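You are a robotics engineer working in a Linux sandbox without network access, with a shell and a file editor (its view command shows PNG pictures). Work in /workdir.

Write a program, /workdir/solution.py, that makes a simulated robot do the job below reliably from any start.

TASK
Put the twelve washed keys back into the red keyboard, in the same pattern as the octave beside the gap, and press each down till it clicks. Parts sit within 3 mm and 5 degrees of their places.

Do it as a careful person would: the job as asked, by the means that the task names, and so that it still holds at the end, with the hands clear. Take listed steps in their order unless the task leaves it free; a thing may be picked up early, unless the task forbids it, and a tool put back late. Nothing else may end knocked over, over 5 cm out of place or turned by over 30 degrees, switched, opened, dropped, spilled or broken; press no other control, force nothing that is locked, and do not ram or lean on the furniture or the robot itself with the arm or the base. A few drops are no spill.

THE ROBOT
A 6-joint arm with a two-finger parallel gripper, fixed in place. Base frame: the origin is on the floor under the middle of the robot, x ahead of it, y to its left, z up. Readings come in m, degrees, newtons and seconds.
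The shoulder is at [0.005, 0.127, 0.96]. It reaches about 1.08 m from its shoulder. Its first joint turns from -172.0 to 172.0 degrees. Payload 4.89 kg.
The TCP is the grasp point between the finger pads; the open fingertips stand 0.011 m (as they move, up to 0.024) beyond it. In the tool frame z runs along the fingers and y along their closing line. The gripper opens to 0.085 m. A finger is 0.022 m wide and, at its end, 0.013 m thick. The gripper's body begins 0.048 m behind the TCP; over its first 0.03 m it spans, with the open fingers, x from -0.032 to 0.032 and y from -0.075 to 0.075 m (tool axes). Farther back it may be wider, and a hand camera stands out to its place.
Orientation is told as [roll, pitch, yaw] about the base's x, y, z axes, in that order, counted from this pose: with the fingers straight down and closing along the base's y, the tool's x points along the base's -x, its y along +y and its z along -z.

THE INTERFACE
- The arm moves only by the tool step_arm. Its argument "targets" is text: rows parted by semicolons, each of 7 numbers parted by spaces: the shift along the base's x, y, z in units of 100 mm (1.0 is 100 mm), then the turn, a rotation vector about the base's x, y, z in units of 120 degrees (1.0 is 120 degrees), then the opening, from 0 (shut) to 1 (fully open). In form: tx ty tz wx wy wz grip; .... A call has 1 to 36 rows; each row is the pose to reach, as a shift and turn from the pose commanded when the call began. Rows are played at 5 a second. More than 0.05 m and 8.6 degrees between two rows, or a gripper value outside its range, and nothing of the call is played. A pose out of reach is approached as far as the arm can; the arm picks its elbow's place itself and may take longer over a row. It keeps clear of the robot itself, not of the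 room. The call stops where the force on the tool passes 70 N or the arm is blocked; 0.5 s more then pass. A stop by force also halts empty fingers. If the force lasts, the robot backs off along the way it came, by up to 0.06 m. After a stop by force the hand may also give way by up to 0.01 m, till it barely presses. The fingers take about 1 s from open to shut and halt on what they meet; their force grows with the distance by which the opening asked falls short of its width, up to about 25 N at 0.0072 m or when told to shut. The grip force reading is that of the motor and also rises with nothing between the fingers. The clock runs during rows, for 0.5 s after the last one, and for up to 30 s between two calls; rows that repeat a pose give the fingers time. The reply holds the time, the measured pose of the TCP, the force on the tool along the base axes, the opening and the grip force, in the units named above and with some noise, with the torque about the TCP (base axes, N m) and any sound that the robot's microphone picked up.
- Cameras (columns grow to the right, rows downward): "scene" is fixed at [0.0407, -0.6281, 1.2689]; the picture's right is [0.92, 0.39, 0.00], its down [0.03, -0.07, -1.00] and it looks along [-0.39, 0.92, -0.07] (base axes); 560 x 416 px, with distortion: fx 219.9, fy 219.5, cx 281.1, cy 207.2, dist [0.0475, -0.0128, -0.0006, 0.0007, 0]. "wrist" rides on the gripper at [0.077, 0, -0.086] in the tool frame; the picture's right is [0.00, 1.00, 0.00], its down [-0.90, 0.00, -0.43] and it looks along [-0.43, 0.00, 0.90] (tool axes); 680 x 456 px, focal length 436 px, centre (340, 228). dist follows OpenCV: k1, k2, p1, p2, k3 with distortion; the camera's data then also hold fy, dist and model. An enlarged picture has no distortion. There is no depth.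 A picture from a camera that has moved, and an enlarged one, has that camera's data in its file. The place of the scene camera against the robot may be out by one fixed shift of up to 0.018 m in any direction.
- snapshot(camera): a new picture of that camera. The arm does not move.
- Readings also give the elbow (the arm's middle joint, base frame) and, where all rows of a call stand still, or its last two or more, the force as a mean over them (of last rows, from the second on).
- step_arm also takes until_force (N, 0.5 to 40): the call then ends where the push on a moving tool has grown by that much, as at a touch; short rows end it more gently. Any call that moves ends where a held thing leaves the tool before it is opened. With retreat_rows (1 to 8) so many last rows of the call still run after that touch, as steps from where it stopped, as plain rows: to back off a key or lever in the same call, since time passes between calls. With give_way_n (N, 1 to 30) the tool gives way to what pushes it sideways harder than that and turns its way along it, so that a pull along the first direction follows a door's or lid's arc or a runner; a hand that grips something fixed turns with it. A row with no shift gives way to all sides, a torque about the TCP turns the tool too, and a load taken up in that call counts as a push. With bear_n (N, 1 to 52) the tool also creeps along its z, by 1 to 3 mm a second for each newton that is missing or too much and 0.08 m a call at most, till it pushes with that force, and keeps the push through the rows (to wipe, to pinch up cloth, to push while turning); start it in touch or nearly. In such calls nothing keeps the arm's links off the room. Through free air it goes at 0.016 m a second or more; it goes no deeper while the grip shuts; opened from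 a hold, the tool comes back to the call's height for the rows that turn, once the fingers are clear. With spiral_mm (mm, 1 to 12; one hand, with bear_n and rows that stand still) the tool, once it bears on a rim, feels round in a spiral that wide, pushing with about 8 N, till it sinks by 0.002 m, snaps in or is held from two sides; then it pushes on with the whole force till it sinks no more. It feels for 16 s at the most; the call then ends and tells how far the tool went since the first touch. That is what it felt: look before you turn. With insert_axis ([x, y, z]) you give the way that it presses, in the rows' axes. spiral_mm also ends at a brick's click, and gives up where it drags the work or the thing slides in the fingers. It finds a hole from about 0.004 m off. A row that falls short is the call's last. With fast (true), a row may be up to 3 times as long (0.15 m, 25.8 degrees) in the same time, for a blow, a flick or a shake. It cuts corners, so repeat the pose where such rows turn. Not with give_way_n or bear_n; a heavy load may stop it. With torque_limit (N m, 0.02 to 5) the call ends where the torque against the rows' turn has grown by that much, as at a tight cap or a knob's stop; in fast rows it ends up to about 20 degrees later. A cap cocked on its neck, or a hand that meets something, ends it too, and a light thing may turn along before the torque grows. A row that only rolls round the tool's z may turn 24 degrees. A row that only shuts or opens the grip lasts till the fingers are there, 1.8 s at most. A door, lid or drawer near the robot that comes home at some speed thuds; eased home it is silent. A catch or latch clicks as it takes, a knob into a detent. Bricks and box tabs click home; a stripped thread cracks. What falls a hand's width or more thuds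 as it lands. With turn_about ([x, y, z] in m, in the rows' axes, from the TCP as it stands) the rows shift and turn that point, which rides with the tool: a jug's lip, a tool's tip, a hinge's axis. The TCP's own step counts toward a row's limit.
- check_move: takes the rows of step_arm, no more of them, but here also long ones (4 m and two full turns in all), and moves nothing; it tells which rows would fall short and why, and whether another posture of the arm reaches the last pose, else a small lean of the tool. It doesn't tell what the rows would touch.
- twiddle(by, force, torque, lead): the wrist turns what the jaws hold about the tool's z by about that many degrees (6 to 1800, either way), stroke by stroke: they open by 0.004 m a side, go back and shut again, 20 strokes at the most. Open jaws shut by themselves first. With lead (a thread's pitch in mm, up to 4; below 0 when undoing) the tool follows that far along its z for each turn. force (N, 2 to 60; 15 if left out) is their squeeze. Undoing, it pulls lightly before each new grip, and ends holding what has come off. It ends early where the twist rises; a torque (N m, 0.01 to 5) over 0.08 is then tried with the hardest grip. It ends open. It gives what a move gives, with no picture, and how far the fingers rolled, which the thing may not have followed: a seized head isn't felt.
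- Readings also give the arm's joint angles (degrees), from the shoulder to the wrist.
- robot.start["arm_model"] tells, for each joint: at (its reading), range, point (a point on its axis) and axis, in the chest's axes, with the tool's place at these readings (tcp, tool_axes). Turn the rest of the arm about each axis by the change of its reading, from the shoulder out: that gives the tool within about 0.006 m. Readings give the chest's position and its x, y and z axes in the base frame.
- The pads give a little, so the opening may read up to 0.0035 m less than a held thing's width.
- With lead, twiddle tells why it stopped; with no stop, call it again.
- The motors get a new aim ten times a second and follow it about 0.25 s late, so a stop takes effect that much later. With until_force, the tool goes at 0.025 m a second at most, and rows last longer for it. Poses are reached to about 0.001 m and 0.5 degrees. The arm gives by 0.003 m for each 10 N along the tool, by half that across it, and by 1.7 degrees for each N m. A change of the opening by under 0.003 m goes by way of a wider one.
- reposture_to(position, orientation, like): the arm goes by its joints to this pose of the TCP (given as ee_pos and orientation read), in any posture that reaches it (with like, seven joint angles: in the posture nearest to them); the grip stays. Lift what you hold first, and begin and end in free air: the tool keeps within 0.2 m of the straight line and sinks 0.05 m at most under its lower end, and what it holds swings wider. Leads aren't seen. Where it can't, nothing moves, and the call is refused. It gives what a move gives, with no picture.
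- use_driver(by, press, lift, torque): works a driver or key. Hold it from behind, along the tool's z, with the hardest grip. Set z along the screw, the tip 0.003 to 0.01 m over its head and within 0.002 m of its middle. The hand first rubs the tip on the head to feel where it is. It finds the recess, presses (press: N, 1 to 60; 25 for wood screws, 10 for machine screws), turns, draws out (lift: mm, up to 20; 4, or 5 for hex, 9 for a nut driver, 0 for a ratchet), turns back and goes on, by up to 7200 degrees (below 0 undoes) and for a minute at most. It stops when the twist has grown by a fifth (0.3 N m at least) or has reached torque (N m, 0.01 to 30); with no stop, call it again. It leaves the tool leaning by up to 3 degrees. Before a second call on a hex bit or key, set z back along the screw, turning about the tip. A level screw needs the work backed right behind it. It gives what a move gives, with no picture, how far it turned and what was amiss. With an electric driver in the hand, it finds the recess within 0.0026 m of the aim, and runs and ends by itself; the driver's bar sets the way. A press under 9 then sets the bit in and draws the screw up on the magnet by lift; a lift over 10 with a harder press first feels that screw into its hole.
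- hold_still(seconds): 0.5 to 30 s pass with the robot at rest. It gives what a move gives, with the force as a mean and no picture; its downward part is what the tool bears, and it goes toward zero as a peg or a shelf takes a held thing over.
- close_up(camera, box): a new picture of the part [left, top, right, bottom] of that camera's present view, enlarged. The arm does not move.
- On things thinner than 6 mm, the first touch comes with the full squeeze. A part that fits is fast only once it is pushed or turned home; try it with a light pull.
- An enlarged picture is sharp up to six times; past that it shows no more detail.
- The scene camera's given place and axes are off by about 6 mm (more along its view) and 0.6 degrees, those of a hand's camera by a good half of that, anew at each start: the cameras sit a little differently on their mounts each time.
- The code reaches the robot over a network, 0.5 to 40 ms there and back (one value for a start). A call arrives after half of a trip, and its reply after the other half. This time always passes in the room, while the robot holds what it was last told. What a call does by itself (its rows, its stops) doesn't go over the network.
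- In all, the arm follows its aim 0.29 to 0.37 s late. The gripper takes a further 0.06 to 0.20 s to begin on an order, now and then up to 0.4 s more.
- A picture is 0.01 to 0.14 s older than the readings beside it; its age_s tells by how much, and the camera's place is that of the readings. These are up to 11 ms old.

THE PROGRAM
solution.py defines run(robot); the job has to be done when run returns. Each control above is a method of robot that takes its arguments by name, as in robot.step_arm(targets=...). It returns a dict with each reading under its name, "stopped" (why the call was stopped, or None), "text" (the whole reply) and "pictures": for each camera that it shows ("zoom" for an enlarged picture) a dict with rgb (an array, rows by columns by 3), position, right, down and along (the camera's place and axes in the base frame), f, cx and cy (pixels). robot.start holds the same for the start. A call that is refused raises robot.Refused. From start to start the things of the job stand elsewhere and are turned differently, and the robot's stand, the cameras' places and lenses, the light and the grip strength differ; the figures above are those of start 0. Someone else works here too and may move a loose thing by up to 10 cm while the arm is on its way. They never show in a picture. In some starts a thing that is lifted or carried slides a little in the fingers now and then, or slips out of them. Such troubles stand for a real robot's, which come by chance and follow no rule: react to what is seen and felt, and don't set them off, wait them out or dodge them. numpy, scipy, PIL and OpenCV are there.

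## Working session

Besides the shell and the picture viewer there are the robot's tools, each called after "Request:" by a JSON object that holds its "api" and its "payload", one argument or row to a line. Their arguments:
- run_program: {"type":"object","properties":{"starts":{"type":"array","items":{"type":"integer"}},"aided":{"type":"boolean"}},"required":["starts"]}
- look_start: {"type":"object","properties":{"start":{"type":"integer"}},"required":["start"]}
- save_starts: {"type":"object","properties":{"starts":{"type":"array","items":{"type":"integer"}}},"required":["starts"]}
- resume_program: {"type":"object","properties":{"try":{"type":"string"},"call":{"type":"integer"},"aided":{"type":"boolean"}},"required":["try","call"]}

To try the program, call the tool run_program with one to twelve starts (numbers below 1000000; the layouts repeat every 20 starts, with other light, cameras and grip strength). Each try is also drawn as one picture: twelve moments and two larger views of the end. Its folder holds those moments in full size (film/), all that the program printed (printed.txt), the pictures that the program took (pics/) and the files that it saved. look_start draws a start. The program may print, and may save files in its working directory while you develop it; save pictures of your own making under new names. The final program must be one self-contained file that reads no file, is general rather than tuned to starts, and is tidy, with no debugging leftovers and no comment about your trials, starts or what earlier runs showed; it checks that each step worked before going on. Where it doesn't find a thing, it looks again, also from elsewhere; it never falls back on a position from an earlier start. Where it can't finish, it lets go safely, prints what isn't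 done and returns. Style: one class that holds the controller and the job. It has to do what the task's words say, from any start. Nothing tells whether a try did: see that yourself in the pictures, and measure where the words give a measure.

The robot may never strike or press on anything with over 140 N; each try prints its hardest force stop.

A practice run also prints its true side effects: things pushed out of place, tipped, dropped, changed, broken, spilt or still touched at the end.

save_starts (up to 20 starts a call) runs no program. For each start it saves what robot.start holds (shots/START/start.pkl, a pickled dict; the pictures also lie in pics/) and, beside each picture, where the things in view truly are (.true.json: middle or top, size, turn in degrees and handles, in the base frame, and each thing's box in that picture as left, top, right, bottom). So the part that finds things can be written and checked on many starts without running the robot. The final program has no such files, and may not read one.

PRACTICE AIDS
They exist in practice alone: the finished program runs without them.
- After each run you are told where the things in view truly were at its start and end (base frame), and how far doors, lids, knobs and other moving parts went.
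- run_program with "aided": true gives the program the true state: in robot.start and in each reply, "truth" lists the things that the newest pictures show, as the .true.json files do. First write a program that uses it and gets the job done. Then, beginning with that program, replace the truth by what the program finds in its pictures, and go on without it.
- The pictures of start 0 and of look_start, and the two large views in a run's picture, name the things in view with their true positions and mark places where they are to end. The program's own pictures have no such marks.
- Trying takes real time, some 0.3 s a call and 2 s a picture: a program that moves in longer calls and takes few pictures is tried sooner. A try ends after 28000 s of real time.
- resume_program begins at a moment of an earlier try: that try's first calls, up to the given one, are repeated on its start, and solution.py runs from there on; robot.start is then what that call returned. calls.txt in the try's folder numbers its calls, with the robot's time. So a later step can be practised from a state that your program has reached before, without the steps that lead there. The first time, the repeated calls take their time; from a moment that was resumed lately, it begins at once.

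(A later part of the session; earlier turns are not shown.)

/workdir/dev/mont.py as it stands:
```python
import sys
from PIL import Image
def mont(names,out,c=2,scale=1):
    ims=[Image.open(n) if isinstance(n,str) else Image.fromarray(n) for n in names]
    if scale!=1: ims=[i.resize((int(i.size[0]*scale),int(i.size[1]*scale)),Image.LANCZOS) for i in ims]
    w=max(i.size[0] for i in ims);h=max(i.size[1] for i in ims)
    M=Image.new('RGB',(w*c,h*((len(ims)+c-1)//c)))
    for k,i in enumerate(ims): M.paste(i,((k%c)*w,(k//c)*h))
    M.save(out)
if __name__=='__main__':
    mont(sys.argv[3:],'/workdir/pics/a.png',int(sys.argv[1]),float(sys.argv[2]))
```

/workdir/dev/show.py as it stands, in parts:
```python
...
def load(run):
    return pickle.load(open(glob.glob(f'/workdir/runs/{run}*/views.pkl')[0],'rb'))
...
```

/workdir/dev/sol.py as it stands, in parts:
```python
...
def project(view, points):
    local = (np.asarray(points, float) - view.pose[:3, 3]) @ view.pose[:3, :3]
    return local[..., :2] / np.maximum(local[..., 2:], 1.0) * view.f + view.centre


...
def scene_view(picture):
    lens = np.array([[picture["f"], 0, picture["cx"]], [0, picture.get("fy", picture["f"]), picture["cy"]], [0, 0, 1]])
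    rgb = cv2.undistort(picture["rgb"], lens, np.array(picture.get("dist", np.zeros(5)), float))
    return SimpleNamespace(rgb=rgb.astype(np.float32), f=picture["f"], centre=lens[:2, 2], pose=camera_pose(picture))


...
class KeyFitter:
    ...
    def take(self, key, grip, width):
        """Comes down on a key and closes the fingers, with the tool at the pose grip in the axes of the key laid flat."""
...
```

Request:
{"api": "run_program", "payload": {
  "starts": [10,11,12,13]
}}

```text
start 10: the program ran to its end; ended at 247 s after 160 calls; force stops 0; side effects: none; picture: runs/021_start10/film.png
truly, at the start (base frame, m): practice keyboard middle [0.041, 0.767, 0.75], turned -44.0 degrees; red dot key middle [0.255, 0.507, 0.734], turned -45.0 degrees; orange dot key middle [0.411, 0.351, 0.734], turned -45.0 degrees; yellow dot key middle [0.317, 0.445, 0.734], turned -45.0 degrees; green dot key middle [0.38, 0.383, 0.734], turned -45.0 degrees; blue dot key middle [0.224, 0.538, 0.734], turned -45.0 degrees; purple dot key middle [0.349, 0.414, 0.734], turned -45.0 degrees; pink dot key middle [0.286, 0.476, 0.734], turned -45.0 degrees; black key middle [0.323, 0.606, 0.739], turned -45.0 degrees; black key middle [0.362, 0.567, 0.739], turned -45.0 degrees; black key middle [0.401, 0.528, 0.739], turned -45.0 degrees; black key middle [0.44, 0.489, 0.739], turned -45.0 degrees; black key middle [0.479, 0.45, 0.739], turned -45.0 degrees; drying tray middle [0.35, 0.477, 0.726], turned -45.0 degrees
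truly, at the end (base frame, m): practice keyboard middle [0.041, 0.767, 0.75], turned -44.0 degrees; red dot key middle [0.038, 0.732, 0.746], turned -44.0 degrees; orange dot key middle [0.055, 0.716, 0.746], turned -43.0 degrees; yellow dot key middle [0.072, 0.7, 0.746], turned -44.0 degrees; green dot key middle [0.089, 0.684, 0.746], turned -44.0 degrees; blue dot key middle [0.106, 0.667, 0.746], turned -44.0 degrees; purple dot key middle [0.159, 0.614, 0.768], turned -43.0 degrees; pink dot key middle [0.286, 0.476, 0.734], turned -45.0 degrees; black key middle [0.323, 0.606, 0.739], turned -45.0 degrees; black key middle [0.362, 0.567, 0.739], turned -45.0 degrees; black key middle [0.401, 0.528, 0.739], turned -45.0 degrees; black key middle [0.44, 0.489, 0.739], turned -45.0 degrees; black key middle [0.479, 0.45, 0.739], turned -45.0 degrees; keyboard leaflet middle [0.205, 0.96, 0.853], turned -48.0 degrees
drop A 0.83
Setback: the key slipped out of the fingers.
self.next_step(todo)
    ~~~~~~~~~~~~~~^^^^^^
  File "solution.py", line 1279, in g
    r = f(self, *a, **k); return r
  File "solution.py", line 1172, in next_step
    if any(map(self.rearrange, stuck)) or any(map(self.drag, stuck)):
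       ~~~^^^^^^^^^^^^^^^^^^^^^^^^^^^^
  File "solution.py", line 1279, in g
    r = f(self, *a, **k); return r
  File "solution.py", line 1055, in rearrange
    for then in [self.next_down(key.model, key.down)] * steady + [key.down]:
                ~~~~~~~~~~~~~~~~~~~~~~~~~~~~~~~~~~~~~~^~~~~~~~
TypeError: can't multiply sequence by non-int of type 'numpy.bool'

start 11: the program ran to its end; ended at 863 s after 536 calls; force stops 0; side effects: none; picture: runs/021_start11/film.png
truly, at the start (base frame, m): practice keyboard middle [0.016, 0.713, 0.75], turned -43.0 degrees; red dot key middle [0.22, 0.472, 0.734], turned -45.0 degrees; orange dot key middle [0.375, 0.316, 0.734], turned -45.0 degrees; yellow dot key middle [0.282, 0.409, 0.734], turned -45.0 degrees; green dot key middle [0.344, 0.347, 0.734], turned -45.0 degrees; blue dot key middle [0.189, 0.503, 0.734], turned -45.0 degrees; purple dot key middle [0.313, 0.378, 0.734], turned -45.0 degrees; pink dot key middle [0.251, 0.441, 0.734], turned -45.0 degrees; black key middle [0.288, 0.571, 0.739], turned -45.0 degrees; black key middle [0.327, 0.532, 0.739], turned -45.0 degrees; black key middle [0.366, 0.493, 0.739], turned -45.0 degrees; black key middle [0.404, 0.454, 0.739], turned -45.0 degrees; black key middle [0.443, 0.415, 0.739], turned -45.0 degrees
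truly, at the end (base frame, m): practice keyboard middle [0.016, 0.713, 0.75], turned -43.0 degrees; red dot key middle [0.013, 0.679, 0.746], turned -43.0 degrees; orange dot key middle [0.03, 0.663, 0.746], turned -43.0 degrees; yellow dot key middle [0.048, 0.647, 0.746], turned -43.0 degrees; green dot key middle [0.065, 0.631, 0.746], turned -43.0 degrees; blue dot key middle [0.082, 0.615, 0.746], turned -43.0 degrees; purple dot key middle [0.099, 0.598, 0.746], turned -43.0 degrees; pink dot key middle [0.116, 0.582, 0.746], turned -43.0 degrees; black key middle [0.037, 0.69, 0.751], turned -43.0 degrees; black key middle [0.057, 0.671, 0.752], turned -43.0 degrees; black key middle [0.088, 0.643, 0.752], turned -43.0 degrees; black key middle [0.107, 0.625, 0.752], turned -43.0 degrees; black key middle [0.127, 0.606, 0.751], turned -43.0 degrees; keyboard leaflet middle [0.138, 0.946, 0.853], turned -44.0 degrees
drop G 0.11
Setback: the key slipped out of the fingers.
Setback: the key is no longer where it was.
solution.py:1043: UserWarning: Gimbal lock detected. Setting third angle to zero since it is not possible to uniquely determine all angles.
  key = Key(self.held.model, self.free_place(then))
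solution.py:1296: UserWarning: Gimbal lock detected. Setting third angle to zero since it is not possible to uniquely determine all angles.
  _LOG[at] = head + ("" if r is None else " -> " + _fmt(r)) + extra
drop A# 0.70
Setback: the key slipped out of the fingers.
All twelve keys are home.

start 12: the program ran to its end; ended at 533 s after 348 calls; force stops 0; side effects: none; picture: runs/021_start12/film.png
truly, at the start (base frame, m): practice keyboard middle [0.012, 0.785, 0.75], turned -50.0 degrees; red dot key middle [0.22, 0.542, 0.734], turned -45.0 degrees; orange dot key middle [0.375, 0.387, 0.734], turned -45.0 degrees; yellow dot key middle [0.282, 0.48, 0.734], turned -45.0 degrees; green dot key middle [0.344, 0.418, 0.734], turned -45.0 degrees; blue dot key middle [0.189, 0.573, 0.734], turned -45.0 degrees; purple dot key middle [0.313, 0.449, 0.734], turned -45.0 degrees; pink dot key middle [0.251, 0.511, 0.734], turned -45.0 degrees; black key middle [0.288, 0.641, 0.739], turned -45.0 degrees; black key middle [0.327, 0.602, 0.739], turned -45.0 degrees; black key middle [0.366, 0.564, 0.739], turned -45.0 degrees; black key middle [0.404, 0.525, 0.739], turned -45.0 degrees; black key middle [0.443, 0.486, 0.739], turned -45.0 degrees
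truly, at the end (base frame, m): practice keyboard middle [0.012, 0.785, 0.75], turned -50.0 degrees; red dot key middle [0.004, 0.751, 0.746], turned -50.0 degrees; orange dot key middle [0.019, 0.733, 0.746], turned -50.0 degrees; yellow dot key middle [0.034, 0.715, 0.746], turned -50.0 degrees; green dot key middle [0.049, 0.697, 0.746], turned -50.0 degrees; blue dot key middle [0.064, 0.679, 0.746], turned -50.0 degrees; purple dot key middle [0.079, 0.661, 0.746], turned -50.0 degrees; pink dot key middle [0.094, 0.643, 0.746], turned -50.0 degrees; black key middle [0.029, 0.76, 0.751], turned -51.0 degrees; black key middle [0.047, 0.739, 0.751], turned -50.0 degrees; black key middle [0.073, 0.707, 0.751], turned -51.0 degrees; black key middle [0.09, 0.686, 0.751], turned -51.0 degrees; black key middle [0.108, 0.665, 0.751], turned -51.0 degrees; keyboard leaflet middle [0.224, 0.945, 0.853], turned -45.0 degrees
drop B 0.93
Setback: the key slipped out of the fingers.
drop D# 0.24
Setback: the key slipped out of the fingers.
All twelve keys are home.

start 13: the program ran to its end; ended at 858 s after 556 calls; force stops 0; side effects: none; picture: runs/021_start13/film.png
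truly, at the start (base frame, m): practice keyboard middle [0.025, 0.928, 0.75], turned -42.0 degrees; red dot key middle [0.255, 0.648, 0.734], turned -45.0 degrees; orange dot key middle [0.411, 0.493, 0.734], turned -45.0 degrees; yellow dot key middle [0.317, 0.586, 0.734], turned -45.0 degrees; green dot key middle [0.38, 0.524, 0.734], turned -45.0 degrees; blue dot key middle [0.224, 0.68, 0.734], turned -45.0 degrees; purple dot key middle [0.349, 0.555, 0.734], turned -45.0 degrees; pink dot key middle [0.286, 0.617, 0.734], turned -45.0 degrees; black key middle [0.323, 0.747, 0.739], turned -45.0 degrees; black key middle [0.362, 0.709, 0.739], turned -45.0 degrees; black key middle [0.401, 0.67, 0.739], turned -45.0 degrees; black key middle [0.44, 0.631, 0.739], turned -45.0 degrees; black key middle [0.479, 0.592, 0.739], turned -45.0 degrees; drying tray middle [0.35, 0.619, 0.726], turned -45.0 degrees
truly, at the end (base frame, m): practice keyboard middle [0.025, 0.929, 0.75], turned -42.0 degrees; red dot key middle [0.022, 0.894, 0.746], turned -42.0 degrees; orange dot key middle [0.04, 0.878, 0.746], turned -42.0 degrees; yellow dot key middle [0.057, 0.862, 0.746], turned -42.0 degrees; green dot key middle [0.074, 0.847, 0.746], turned -42.0 degrees; blue dot key middle [0.092, 0.831, 0.746], turned -42.0 degrees; purple dot key middle [0.109, 0.815, 0.746], turned -42.0 degrees; pink dot key middle [0.127, 0.799, 0.746], turned -42.0 degrees; black key middle [0.045, 0.906, 0.752], turned -42.0 degrees; black key middle [0.067, 0.887, 0.751], turned -42.0 degrees; black key middle [0.097, 0.859, 0.752], turned -42.0 degrees; black key middle [0.117, 0.841, 0.752], turned -42.0 degrees; black key middle [0.137, 0.823, 0.751], turned -42.0 degrees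; keyboard leaflet middle [0.274, 1.045, 0.853], turned -45.0 degrees
Setback: the fingers did not close on the key.
drop G 0.08
Setback: the key slipped out of the fingers.
drop A# 0.46
Setback: the key slipped out of the fingers.
All twelve keys are home.
```

```bash
cd /workdir; cat > dev/lg.sh <<'E'
#!/bin/sh
# lg.sh RUN [from to]: condensed log
sed -n "${2:-1},${3:-9999}p" /workdir/runs/$1/log.txt | grep -n "DROPPED\|RAISED\|examine\|rearrange\|drag\|set_down\|search\|review\|take\|thud\|cpu" | grep -v "take(.*\[180.   0. -90.\]\|next_step" | cut -c1-${W:-250} | sed 's/-> \[view\([0-9]*\)[^]]*\]/v\1/; s/  */ /g'
E
chmod +x dev/lg.sh; dev/lg.sh 021_start11; echo; dev/lg.sh 021_start13; grep -h review runs/021_*/log.txt
```

```text
5: t22 search()
9: t29 examine([314.3 442.4 745.4], 420) v8 missing | E1.08 A1.02 D1.06 B1.03 F1.08 C1.09 G1.09 #0.83 #0.82 #0.94 #0.82 #0.85
91:DROPPED G s=0.11
92: t206 insert(G) -> RAISED Setback('the key slipped out of the fingers')
98: t215 examine([ 78.9 611. 745.4], 330) v21 missing G | A1.02 B1.03 #0.82 #0.85 #0.91 #0.81 blk[366.6 493.3 754.4][ -0.4 0.1 -45.4]q0.72
118: t279 pick(B[216. 405.8 743.9][ 0.3 0.4 -45.1]q1.03) -> RAISED Setback('the key is no longer where it was')
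126: t291 examine([253.1 432.6 745.4], 330) v29 missing G | #0.91 #0.81 blk[366.6 493.3 754.4][ -0.4 0.1 -45.4]q0.72 #0.90 blk[405.3 455. 754. ][ -0.7 -0.5 -45.3]q0.74 B1.04
127: t300 examine([238.1 449.1 733.2], 280) v32 missing | #0.91 #0.81 #0.79 #0.90 #0.78 B1.06 G[190.4 432.4 736.4][-88.3 -88. 28.7]q0.90
129: t318 rearrange(G[190.4 432.4 736.4][-88.3 -88. 28.7]q0.90) -> False
130: t318 rearrange(B[217.2 405.3 743.8][ 0.3 -0.4 -52.6]q1.06) -> True
135: t329 set_down([-0. -0. -1.]) -> B[361.4 367.5 744.4][ 0. 0. 75.1]q0.00
141: t352 examine([314.8 385.2 734.4], 280) v36 missing | #0.79 #0.78 #0.93 #0.79 #0.77 G[190.2 432.8 736.4][-62.4 -87.8 2.6]q0.90 B1.04
161: t411 rearrange(G[190.2 432.8 736.4][-62.4 -87.8 2.6]q0.90) -> True
162: t415 take(G[190.2 432.8 736.4][-62.4 -87.8 2.6]q0.90, [ 18.3 15. -10. ][ 90. 0. -90.], 20.00)
166: t423 set_down([-1. -0. -0.]) -> G[313.4 371.9 735.5][ 44.9 -90. 0. ]q0.00
172: t442 examine([285.5 414.2 734. ], 280) v42 missing | #0.79 #0.79 #0.80 #0.83 #0.77 G[313.1 372.9 736.6][-120.2 -87.4 165.2]q1.03
174: t455 rearrange(G[313.1 372.9 736.6][-120.2 -87.4 165.2]q1.03) -> True
175: t462 take(G[313.1 372.9 736.6][-120.2 -87.4 165.2]q1.03, [ 18.8 72.1 -10. ][ 90. 0. -45.], 20.00)
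179: t468 set_down([-0. -1. -0.]) -> G[290.6 431.9 741.9][ 90. 0. -119.9]q0.00
185: t491 examine([300. 428.2 791.6], 280) v46 missing | #0.79 blk[327.5 532.9 754. ][ -0.2 0.4 -44.8]q0.72 blk[405. 454.8 754. ][ 0. -0. -45.1]q0.74 #0.86 #0.75 G[291.9 433.4 742.2][ 89.9 0. -119.6]q0
187: t504 rearrange(G[291.9 433.4 742.2][ 89.9 0. -119.6]q0.77) -> True
188: t515 take(G[291.9 433.4 742.2][ 89.9 0. -119.6]q0.77, [-1.5 87.1 7.9][180. -45. -90.], 12.00)
192: t523 set_down([-0. -0. -1.]) -> G[262. 458.4 744.4][ 0. 0. -150.]q0.00
198: t544 examine([288.2 416.2 734.4], 280) v50 missing | #0.79 blk[327.5 532.9 754. ][ -0.2 0.4 -44.8]q0.72 #0.81 #0.85 #0.78 G1.04
217: t596 examine([366.1 493.6 739.2], 280) v56 missing | #0.96 #0.79 #0.82 #0.96 #0.93
311:DROPPED A# s=0.70
312: t796 insert(A#) -> RAISED Setback('the key slipped out of the fingers')
318: t803 examine([117. 597.9 745.4], 330) v72 missing | #0.81
337: t851 review() C 0.60 [-0.1 0.2 -0.7 0.3] | D 0.63 [-0.1 0.2 -0.6 0.5] | E 0.74 [-0.1 0.2 -0.7 0.5] | F 0.74 [ 0.1 0.2 -0.7 0.2] | A 0.64 [ 0. 0.2 -0.6 0.4] | B 0.64 [-0. 0.3 -0.7 0.3] | G 0.66 [ 0.2 0.2 -0.7 0.4] | C# 0.42 [-0.3 
340:cpu 94 views 82

5: t23 search()
9: t32 examine([349.9 619.4 745.5], 420) v8 missing | A1.03 D1.06 E1.09 F1.08 B1.04 C1.09 G1.09 #0.84 #0.87 #0.85 #0.81 #0.82
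29: t85 pick(D[376.1 458.6 743.9][ 0.3 -0.5 -44.8]q1.06) -> RAISED Setback('the fingers did not close on the key')
40: t106 examine([406.6 489.1 745.5], 330) v16 missing D | G1.09 #0.85 #0.82 A1.10 E1.09 F1.10 B1.08 #0.85 blk[400.3 670.3 754.9][ -0.3 0.4 -44.7]q0.74 #0.88
85:DROPPED G s=0.08
86: t219 insert(G) -> RAISED Setback('the key slipped out of the fingers')
92: t225 examine([208.5 689.4 745.5], 330) v26 missing | #0.78 #0.88 A1.07 B1.07 blk[362.6 710.2 754. ][ -0.4 -0.1 -44.8]q0.72 #0.85 #0.87 G1.07 D0.87
129: t313 rearrange(D[447.5 517.7 743.6][ 0.5 -1.1 -41.9]q0.87) -> True
134: t323 set_down([-0. -0. -1.]) -> D[299. 641. 744.5][ 0. 0. -134.7]q0.00
140: t343 examine([334.2 606.1 734.5], 280) v34 missing | blk[362.6 710.2 754. ][ -0.4 -0.1 -44.8]q0.72 #0.85 #0.81 #0.80 #0.88 G1.09 D1.08
182: t439 examine([401.3 670.8 739. ], 280) v43 missing | #0.77 #0.92 #0.79 #0.90 #0.95
268:DROPPED A# s=0.46
269: t629 insert(A#) -> RAISED Setback('the key slipped out of the fingers')
275: t638 examine([125.7 812.4 745.5], 330) v58 missing # | 
276: t648 examine([136.7 821. 745.9], 280) v62 missing # | 
278: t677 search()
282: t690 examine([349.9 619.6 745.5], 420) v67 missing # | 
283: t699 examine([329.6 692.5 730.8], 280) v71 missing | blk[340.1 681. 730.4][-137.7 89.6 175.3]q0.86
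285: t715 rearrange(blk[340.1 681. 730.4][-137.7 89.6 175.3]q0.86) -> True
286: t724 take(blk[340.1 681. 730.4][-137.7 89.6 175.3]q0.86, [-20.5 -42.1 -15.2][ 90. 0. 135.], 30.30)
290: t731 set_down([0. 1. 0.]) -> blk[339.3 609.1 766.8][-90. 0. 135.2]q0.00
296: t751 examine([350. 619.8 766.8], 280) v75 missing | blk[339.3 610.1 766.7][-90.3 -0. 134.8]q0.89
298: t765 rearrange(blk[339.3 610.1 766.7][-90.3 -0. 134.8]q0.89) -> True
299: t768 take(blk[339.3 610.1 766.7][-90.3 -0. 134.8]q0.89, [ 0. -42.1 7.9][180. -45. 90.], 12.30)
303: t774 set_down([-0. -0. -1.]) -> blk[350. 619.8 754.8][ 0. 0. -134.8]q0.00
309: t795 examine([350. 619.8 739.6], 280) v79 missing | #0.86
328: t846 review() C 0.61 [-0.3 0.5 -0.7 0.4] | E 0.69 [-0.4 0.5 -0.8 0.4] | F 0.74 [-0.2 0.5 -0.9 0.3] | A 0.62 [-0.3 0.5 -0.9 0.4] | B 0.63 [-0.3 0.5 -0.8 0.3] | D 0.64 [-0.4 0.5 -0.7 0.5] | G 0.62 [-0.2 0.5 -0.8 0.5] | C# 0.40 [-1.4 
331:cpu 104 views 89
 t851 review() C 0.60 [-0.1  0.2 -0.7  0.3] | D 0.63 [-0.1  0.2 -0.6  0.5] | E 0.74 [-0.1  0.2 -0.7  0.5] | F 0.74 [ 0.1  0.2 -0.7  0.2] | A 0.64 [ 0.   0.2 -0.6  0.4] | B 0.64 [-0.   0.3 -0.7  0.3] | G 0.66 [ 0.2  0.2 -0.7  0.4] | C# 0.42 [-0.3  0.2 -0.8 -0.1] | D# 0.32 [-0.5 -1.3 -1.1  1.6] | F# 0.42 [-0.2 -0.2 -0.6  0.7] | G# 0.33 [-1.  -0.5 -0.7  1.1] | A# 0.41 [-0.3  0.2 -0.9 -0.1]
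 t521 review() C 0.60 [ 0.1 -0.  -0.4  0.2] | D 0.64 [ 0.2 -0.1 -0.3  0.3] | E 0.73 [ 0.   0.  -0.5  0.3] | F 0.75 [ 0.2  0.  -0.5  0.2] | G 0.67 [ 0.2  0.  -0.5  0.3] | A 0.63 [ 0.   0.  -0.5  0.3] | B 0.62 [ 0.1  0.1 -0.5  0.3] | C# 0.49 [-0.1  0.  -0.6 -0.2] | D# 0.45 [-0.2 -0.2  0.3  0.9] | F# 0.55 [-0.2 -0.1 -0.4  0. ] | G# 0.38 [-0.2 -0.3 -0.5 -0.1] | A# 0.44 [-0.1 -0.  -0.6 -0.1]
 t846 review() C 0.61 [-0.3  0.5 -0.7  0.4] | E 0.69 [-0.4  0.5 -0.8  0.4] | F 0.74 [-0.2  0.5 -0.9  0.3] | A 0.62 [-0.3  0.5 -0.9  0.4] | B 0.63 [-0.3  0.5 -0.8  0.3] | D 0.64 [-0.4  0.5 -0.7  0.5] | G 0.62 [-0.2  0.5 -0.8  0.5] | C# 0.40 [-1.4 -0.8 -1.   2.3] | D# 0.38 [-0.5 -1.1 -1.5  1.7] | F# 0.39 [-0.5 -1.3 -0.5  3.2] | G# 0.30 [-0.4 -1.2 -0.8  2.3] | A# 0.36 [-0.5 -1.2 -1.6  1.3]
```

Request:
{"api": "look_start", "payload": {
  "start": 4
}}

```text
t: 0.0
ee_pos: [-0.1314, 0.4546, 1.0834]
orientation: [0.1, 0.0, 0.0]
wrist_force: [-0.1, -0.4, 0.1]
ft_torque: [0.01, 0.01, 0.01]
opening: 0.0854
grasp_force: 0.0
joint angles: [97.1, -1.8, 0.0, 100.5, 98.8, 90.0, 97.1]
elbow: [0.0559, -0.0151, 1.3857]
chest position: [-0.0, 0.0001, 0.9601]
chest axes: [[1.0, 0.0, 0.0], [0.0, 1.0, 0.0], [0.0, 0.0, 1.0]]
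pictures: runs/022_start4/pics/000_scene.png, runs/022_start4/pics/000_wrist.png
```

```bash
cd /workdir; ls runs | grep start4; cat shots/4/pics/*scene*.true.json | python3 -c "
import json,sys
d=json.load(sys.stdin)
for t in (d if isinstance(d,list) else d.get('things',d)): print({k:v for k,v in t.items() if k not in('box',)})
" | cut -c1-200 | head -30
```

```text
010_start4
011_start4
022_start4
{'name': 'practice keyboard', 'centre': [-0.025, 0.928, 0.75], 'size': [0.43, 0.2, 0.06], 'yaw': 131.0, 'tilt': 0, 'foot_top_z': [0.72, 0.78]}
{'name': 'red dot key', 'centre': [0.185, 0.648, 0.734], 'size': [0.022, 0.135, 0.02], 'yaw': -45.0, 'tilt': 0, 'foot_top_z': [0.724, 0.744]}
{'name': 'orange dot key', 'centre': [0.34, 0.493, 0.734], 'size': [0.022, 0.135, 0.02], 'yaw': -45.0, 'tilt': 0, 'foot_top_z': [0.724, 0.744]}
{'name': 'yellow dot key', 'centre': [0.247, 0.586, 0.734], 'size': [0.022, 0.135, 0.02], 'yaw': -45.0, 'tilt': 0, 'foot_top_z': [0.724, 0.744]}
{'name': 'green dot key', 'centre': [0.309, 0.524, 0.734], 'size': [0.022, 0.135, 0.02], 'yaw': -45.0, 'tilt': 0, 'foot_top_z': [0.724, 0.744]}
{'name': 'blue dot key', 'centre': [0.153, 0.68, 0.734], 'size': [0.022, 0.135, 0.02], 'yaw': -45.0, 'tilt': 0, 'foot_top_z': [0.724, 0.744]}
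{'name': 'purple dot key', 'centre': [0.278, 0.555, 0.734], 'size': [0.022, 0.135, 0.02], 'yaw': -45.0, 'tilt': 0, 'foot_top_z': [0.724, 0.744]}
{'name': 'pink dot key', 'centre': [0.216, 0.617, 0.734], 'size': [0.022, 0.135, 0.02], 'yaw': -45.0, 'tilt': 0, 'foot_top_z': [0.724, 0.744]}
{'name': 'black key', 'centre': [0.252, 0.747, 0.739], 'size': [0.013, 0.085, 0.031], 'yaw': -45.0, 'tilt': 0, 'foot_top_z': [0.724, 0.755]}
{'name': 'black key', 'centre': [0.291, 0.709, 0.739], 'size': [0.013, 0.085, 0.031], 'yaw': -45.0, 'tilt': 0, 'foot_top_z': [0.724, 0.755]}
{'name': 'black key', 'centre': [0.33, 0.67, 0.739], 'size': [0.013, 0.085, 0.031], 'yaw': -45.0, 'tilt': 0, 'foot_top_z': [0.724, 0.755]}
{'name': 'black key', 'centre': [0.369, 0.631, 0.739], 'size': [0.013, 0.085, 0.031], 'yaw': -45.0, 'tilt': 0, 'foot_top_z': [0.724, 0.755]}
{'name': 'black key', 'centre': [0.408, 0.592, 0.739], 'size': [0.013, 0.085, 0.031], 'yaw': -45.0, 'tilt': 0, 'foot_top_z': [0.724, 0.755]}
```

View /workdir/runs/022_start4/pics/000_scene.png

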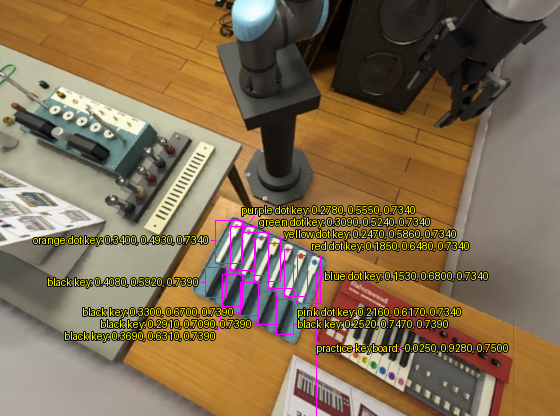

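View /workdir/runs/022_start4/pics/000_wrist.png

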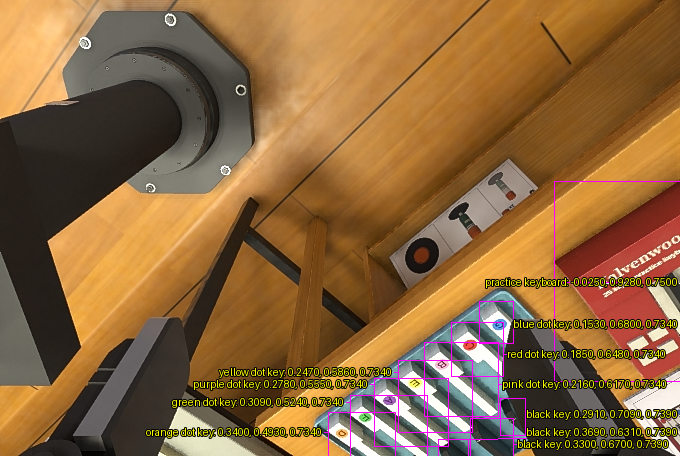

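```bash
cd /workdir; ls runs/010_start4/pics runs/011_start4/pics | head -50; cat shots/4/pics/*scene*.true.json | python3 -c "
import json,sys
d=json.load(sys.stdin)
for t in (d if isinstance(d,list) else d.get('things',d))[13:]: print({k:v for k,v in t.items() if k not in('box',)})
" | cut -c1-170 | head -30
```

```text
runs/010_start4/pics:
000_scene.json
000_scene.png
000_wrist.json
000_wrist.png

runs/011_start4/pics:
000_scene.json
000_scene.png
000_wrist.json
000_wrist.png
005_wrist.json
005_wrist.png
007_wrist.json
007_wrist.png
019_wrist.json
019_wrist.png
```

```bash
cd /workdir/dev; cat > plan.py <<'E'
from show import *
import json
def plan(v,z,x0=-600,x1=600,y0=300,y1=1400,k=.6):
    xs,ys=np.meshgrid(np.arange(x0,x1,1/k),np.arange(y1,y0,-1/k))
    im=cv2.remap(v.rgb,np.float32(project(v,np.dstack([xs,ys,z+0*xs]))),None,cv2.INTER_LINEAR).astype(np.uint8)
    for g in range(-600,1500,100):
        cv2.line(im,(int((g-x0)*k),0),(int((g-x0)*k),im.shape[0]),(0,255,255) if g%500 else (0,0,255),1); cv2.line(im,(0,int((y1-g)*k)),(im.shape[1],int((y1-g)*k)),(0,255,255) if g%500 else (0,0,255),1)
    for r in (900,1000): cv2.circle(im,(int((60-x0)*k),int(y1*k)),int(r*k),(255,0,255),1)
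    return im
s=pickle.load(open('/workdir/shots/4/start.pkl','rb'))
ims=[plan(scene_view(s['pictures']['scene']),720)]
for n in ('005',):
    j=json.load(open(f'/workdir/runs/011_start4/pics/{n}_wrist.json')); j['rgb']=cv2.imread(f'/workdir/runs/011_start4/pics/{n}_wrist.png')[...,::-1].copy()
    print(list(j)); 
    ims.append(plan(scene_view(j),720))
cv2.imwrite('/workdir/pics/a.png',np.hstack(ims)[...,::-1])
E
python3 plan.py
```

```text
['position', 'right', 'down', 'along', 'f', 'cx', 'cy', 'age_s', 'rgb']
```

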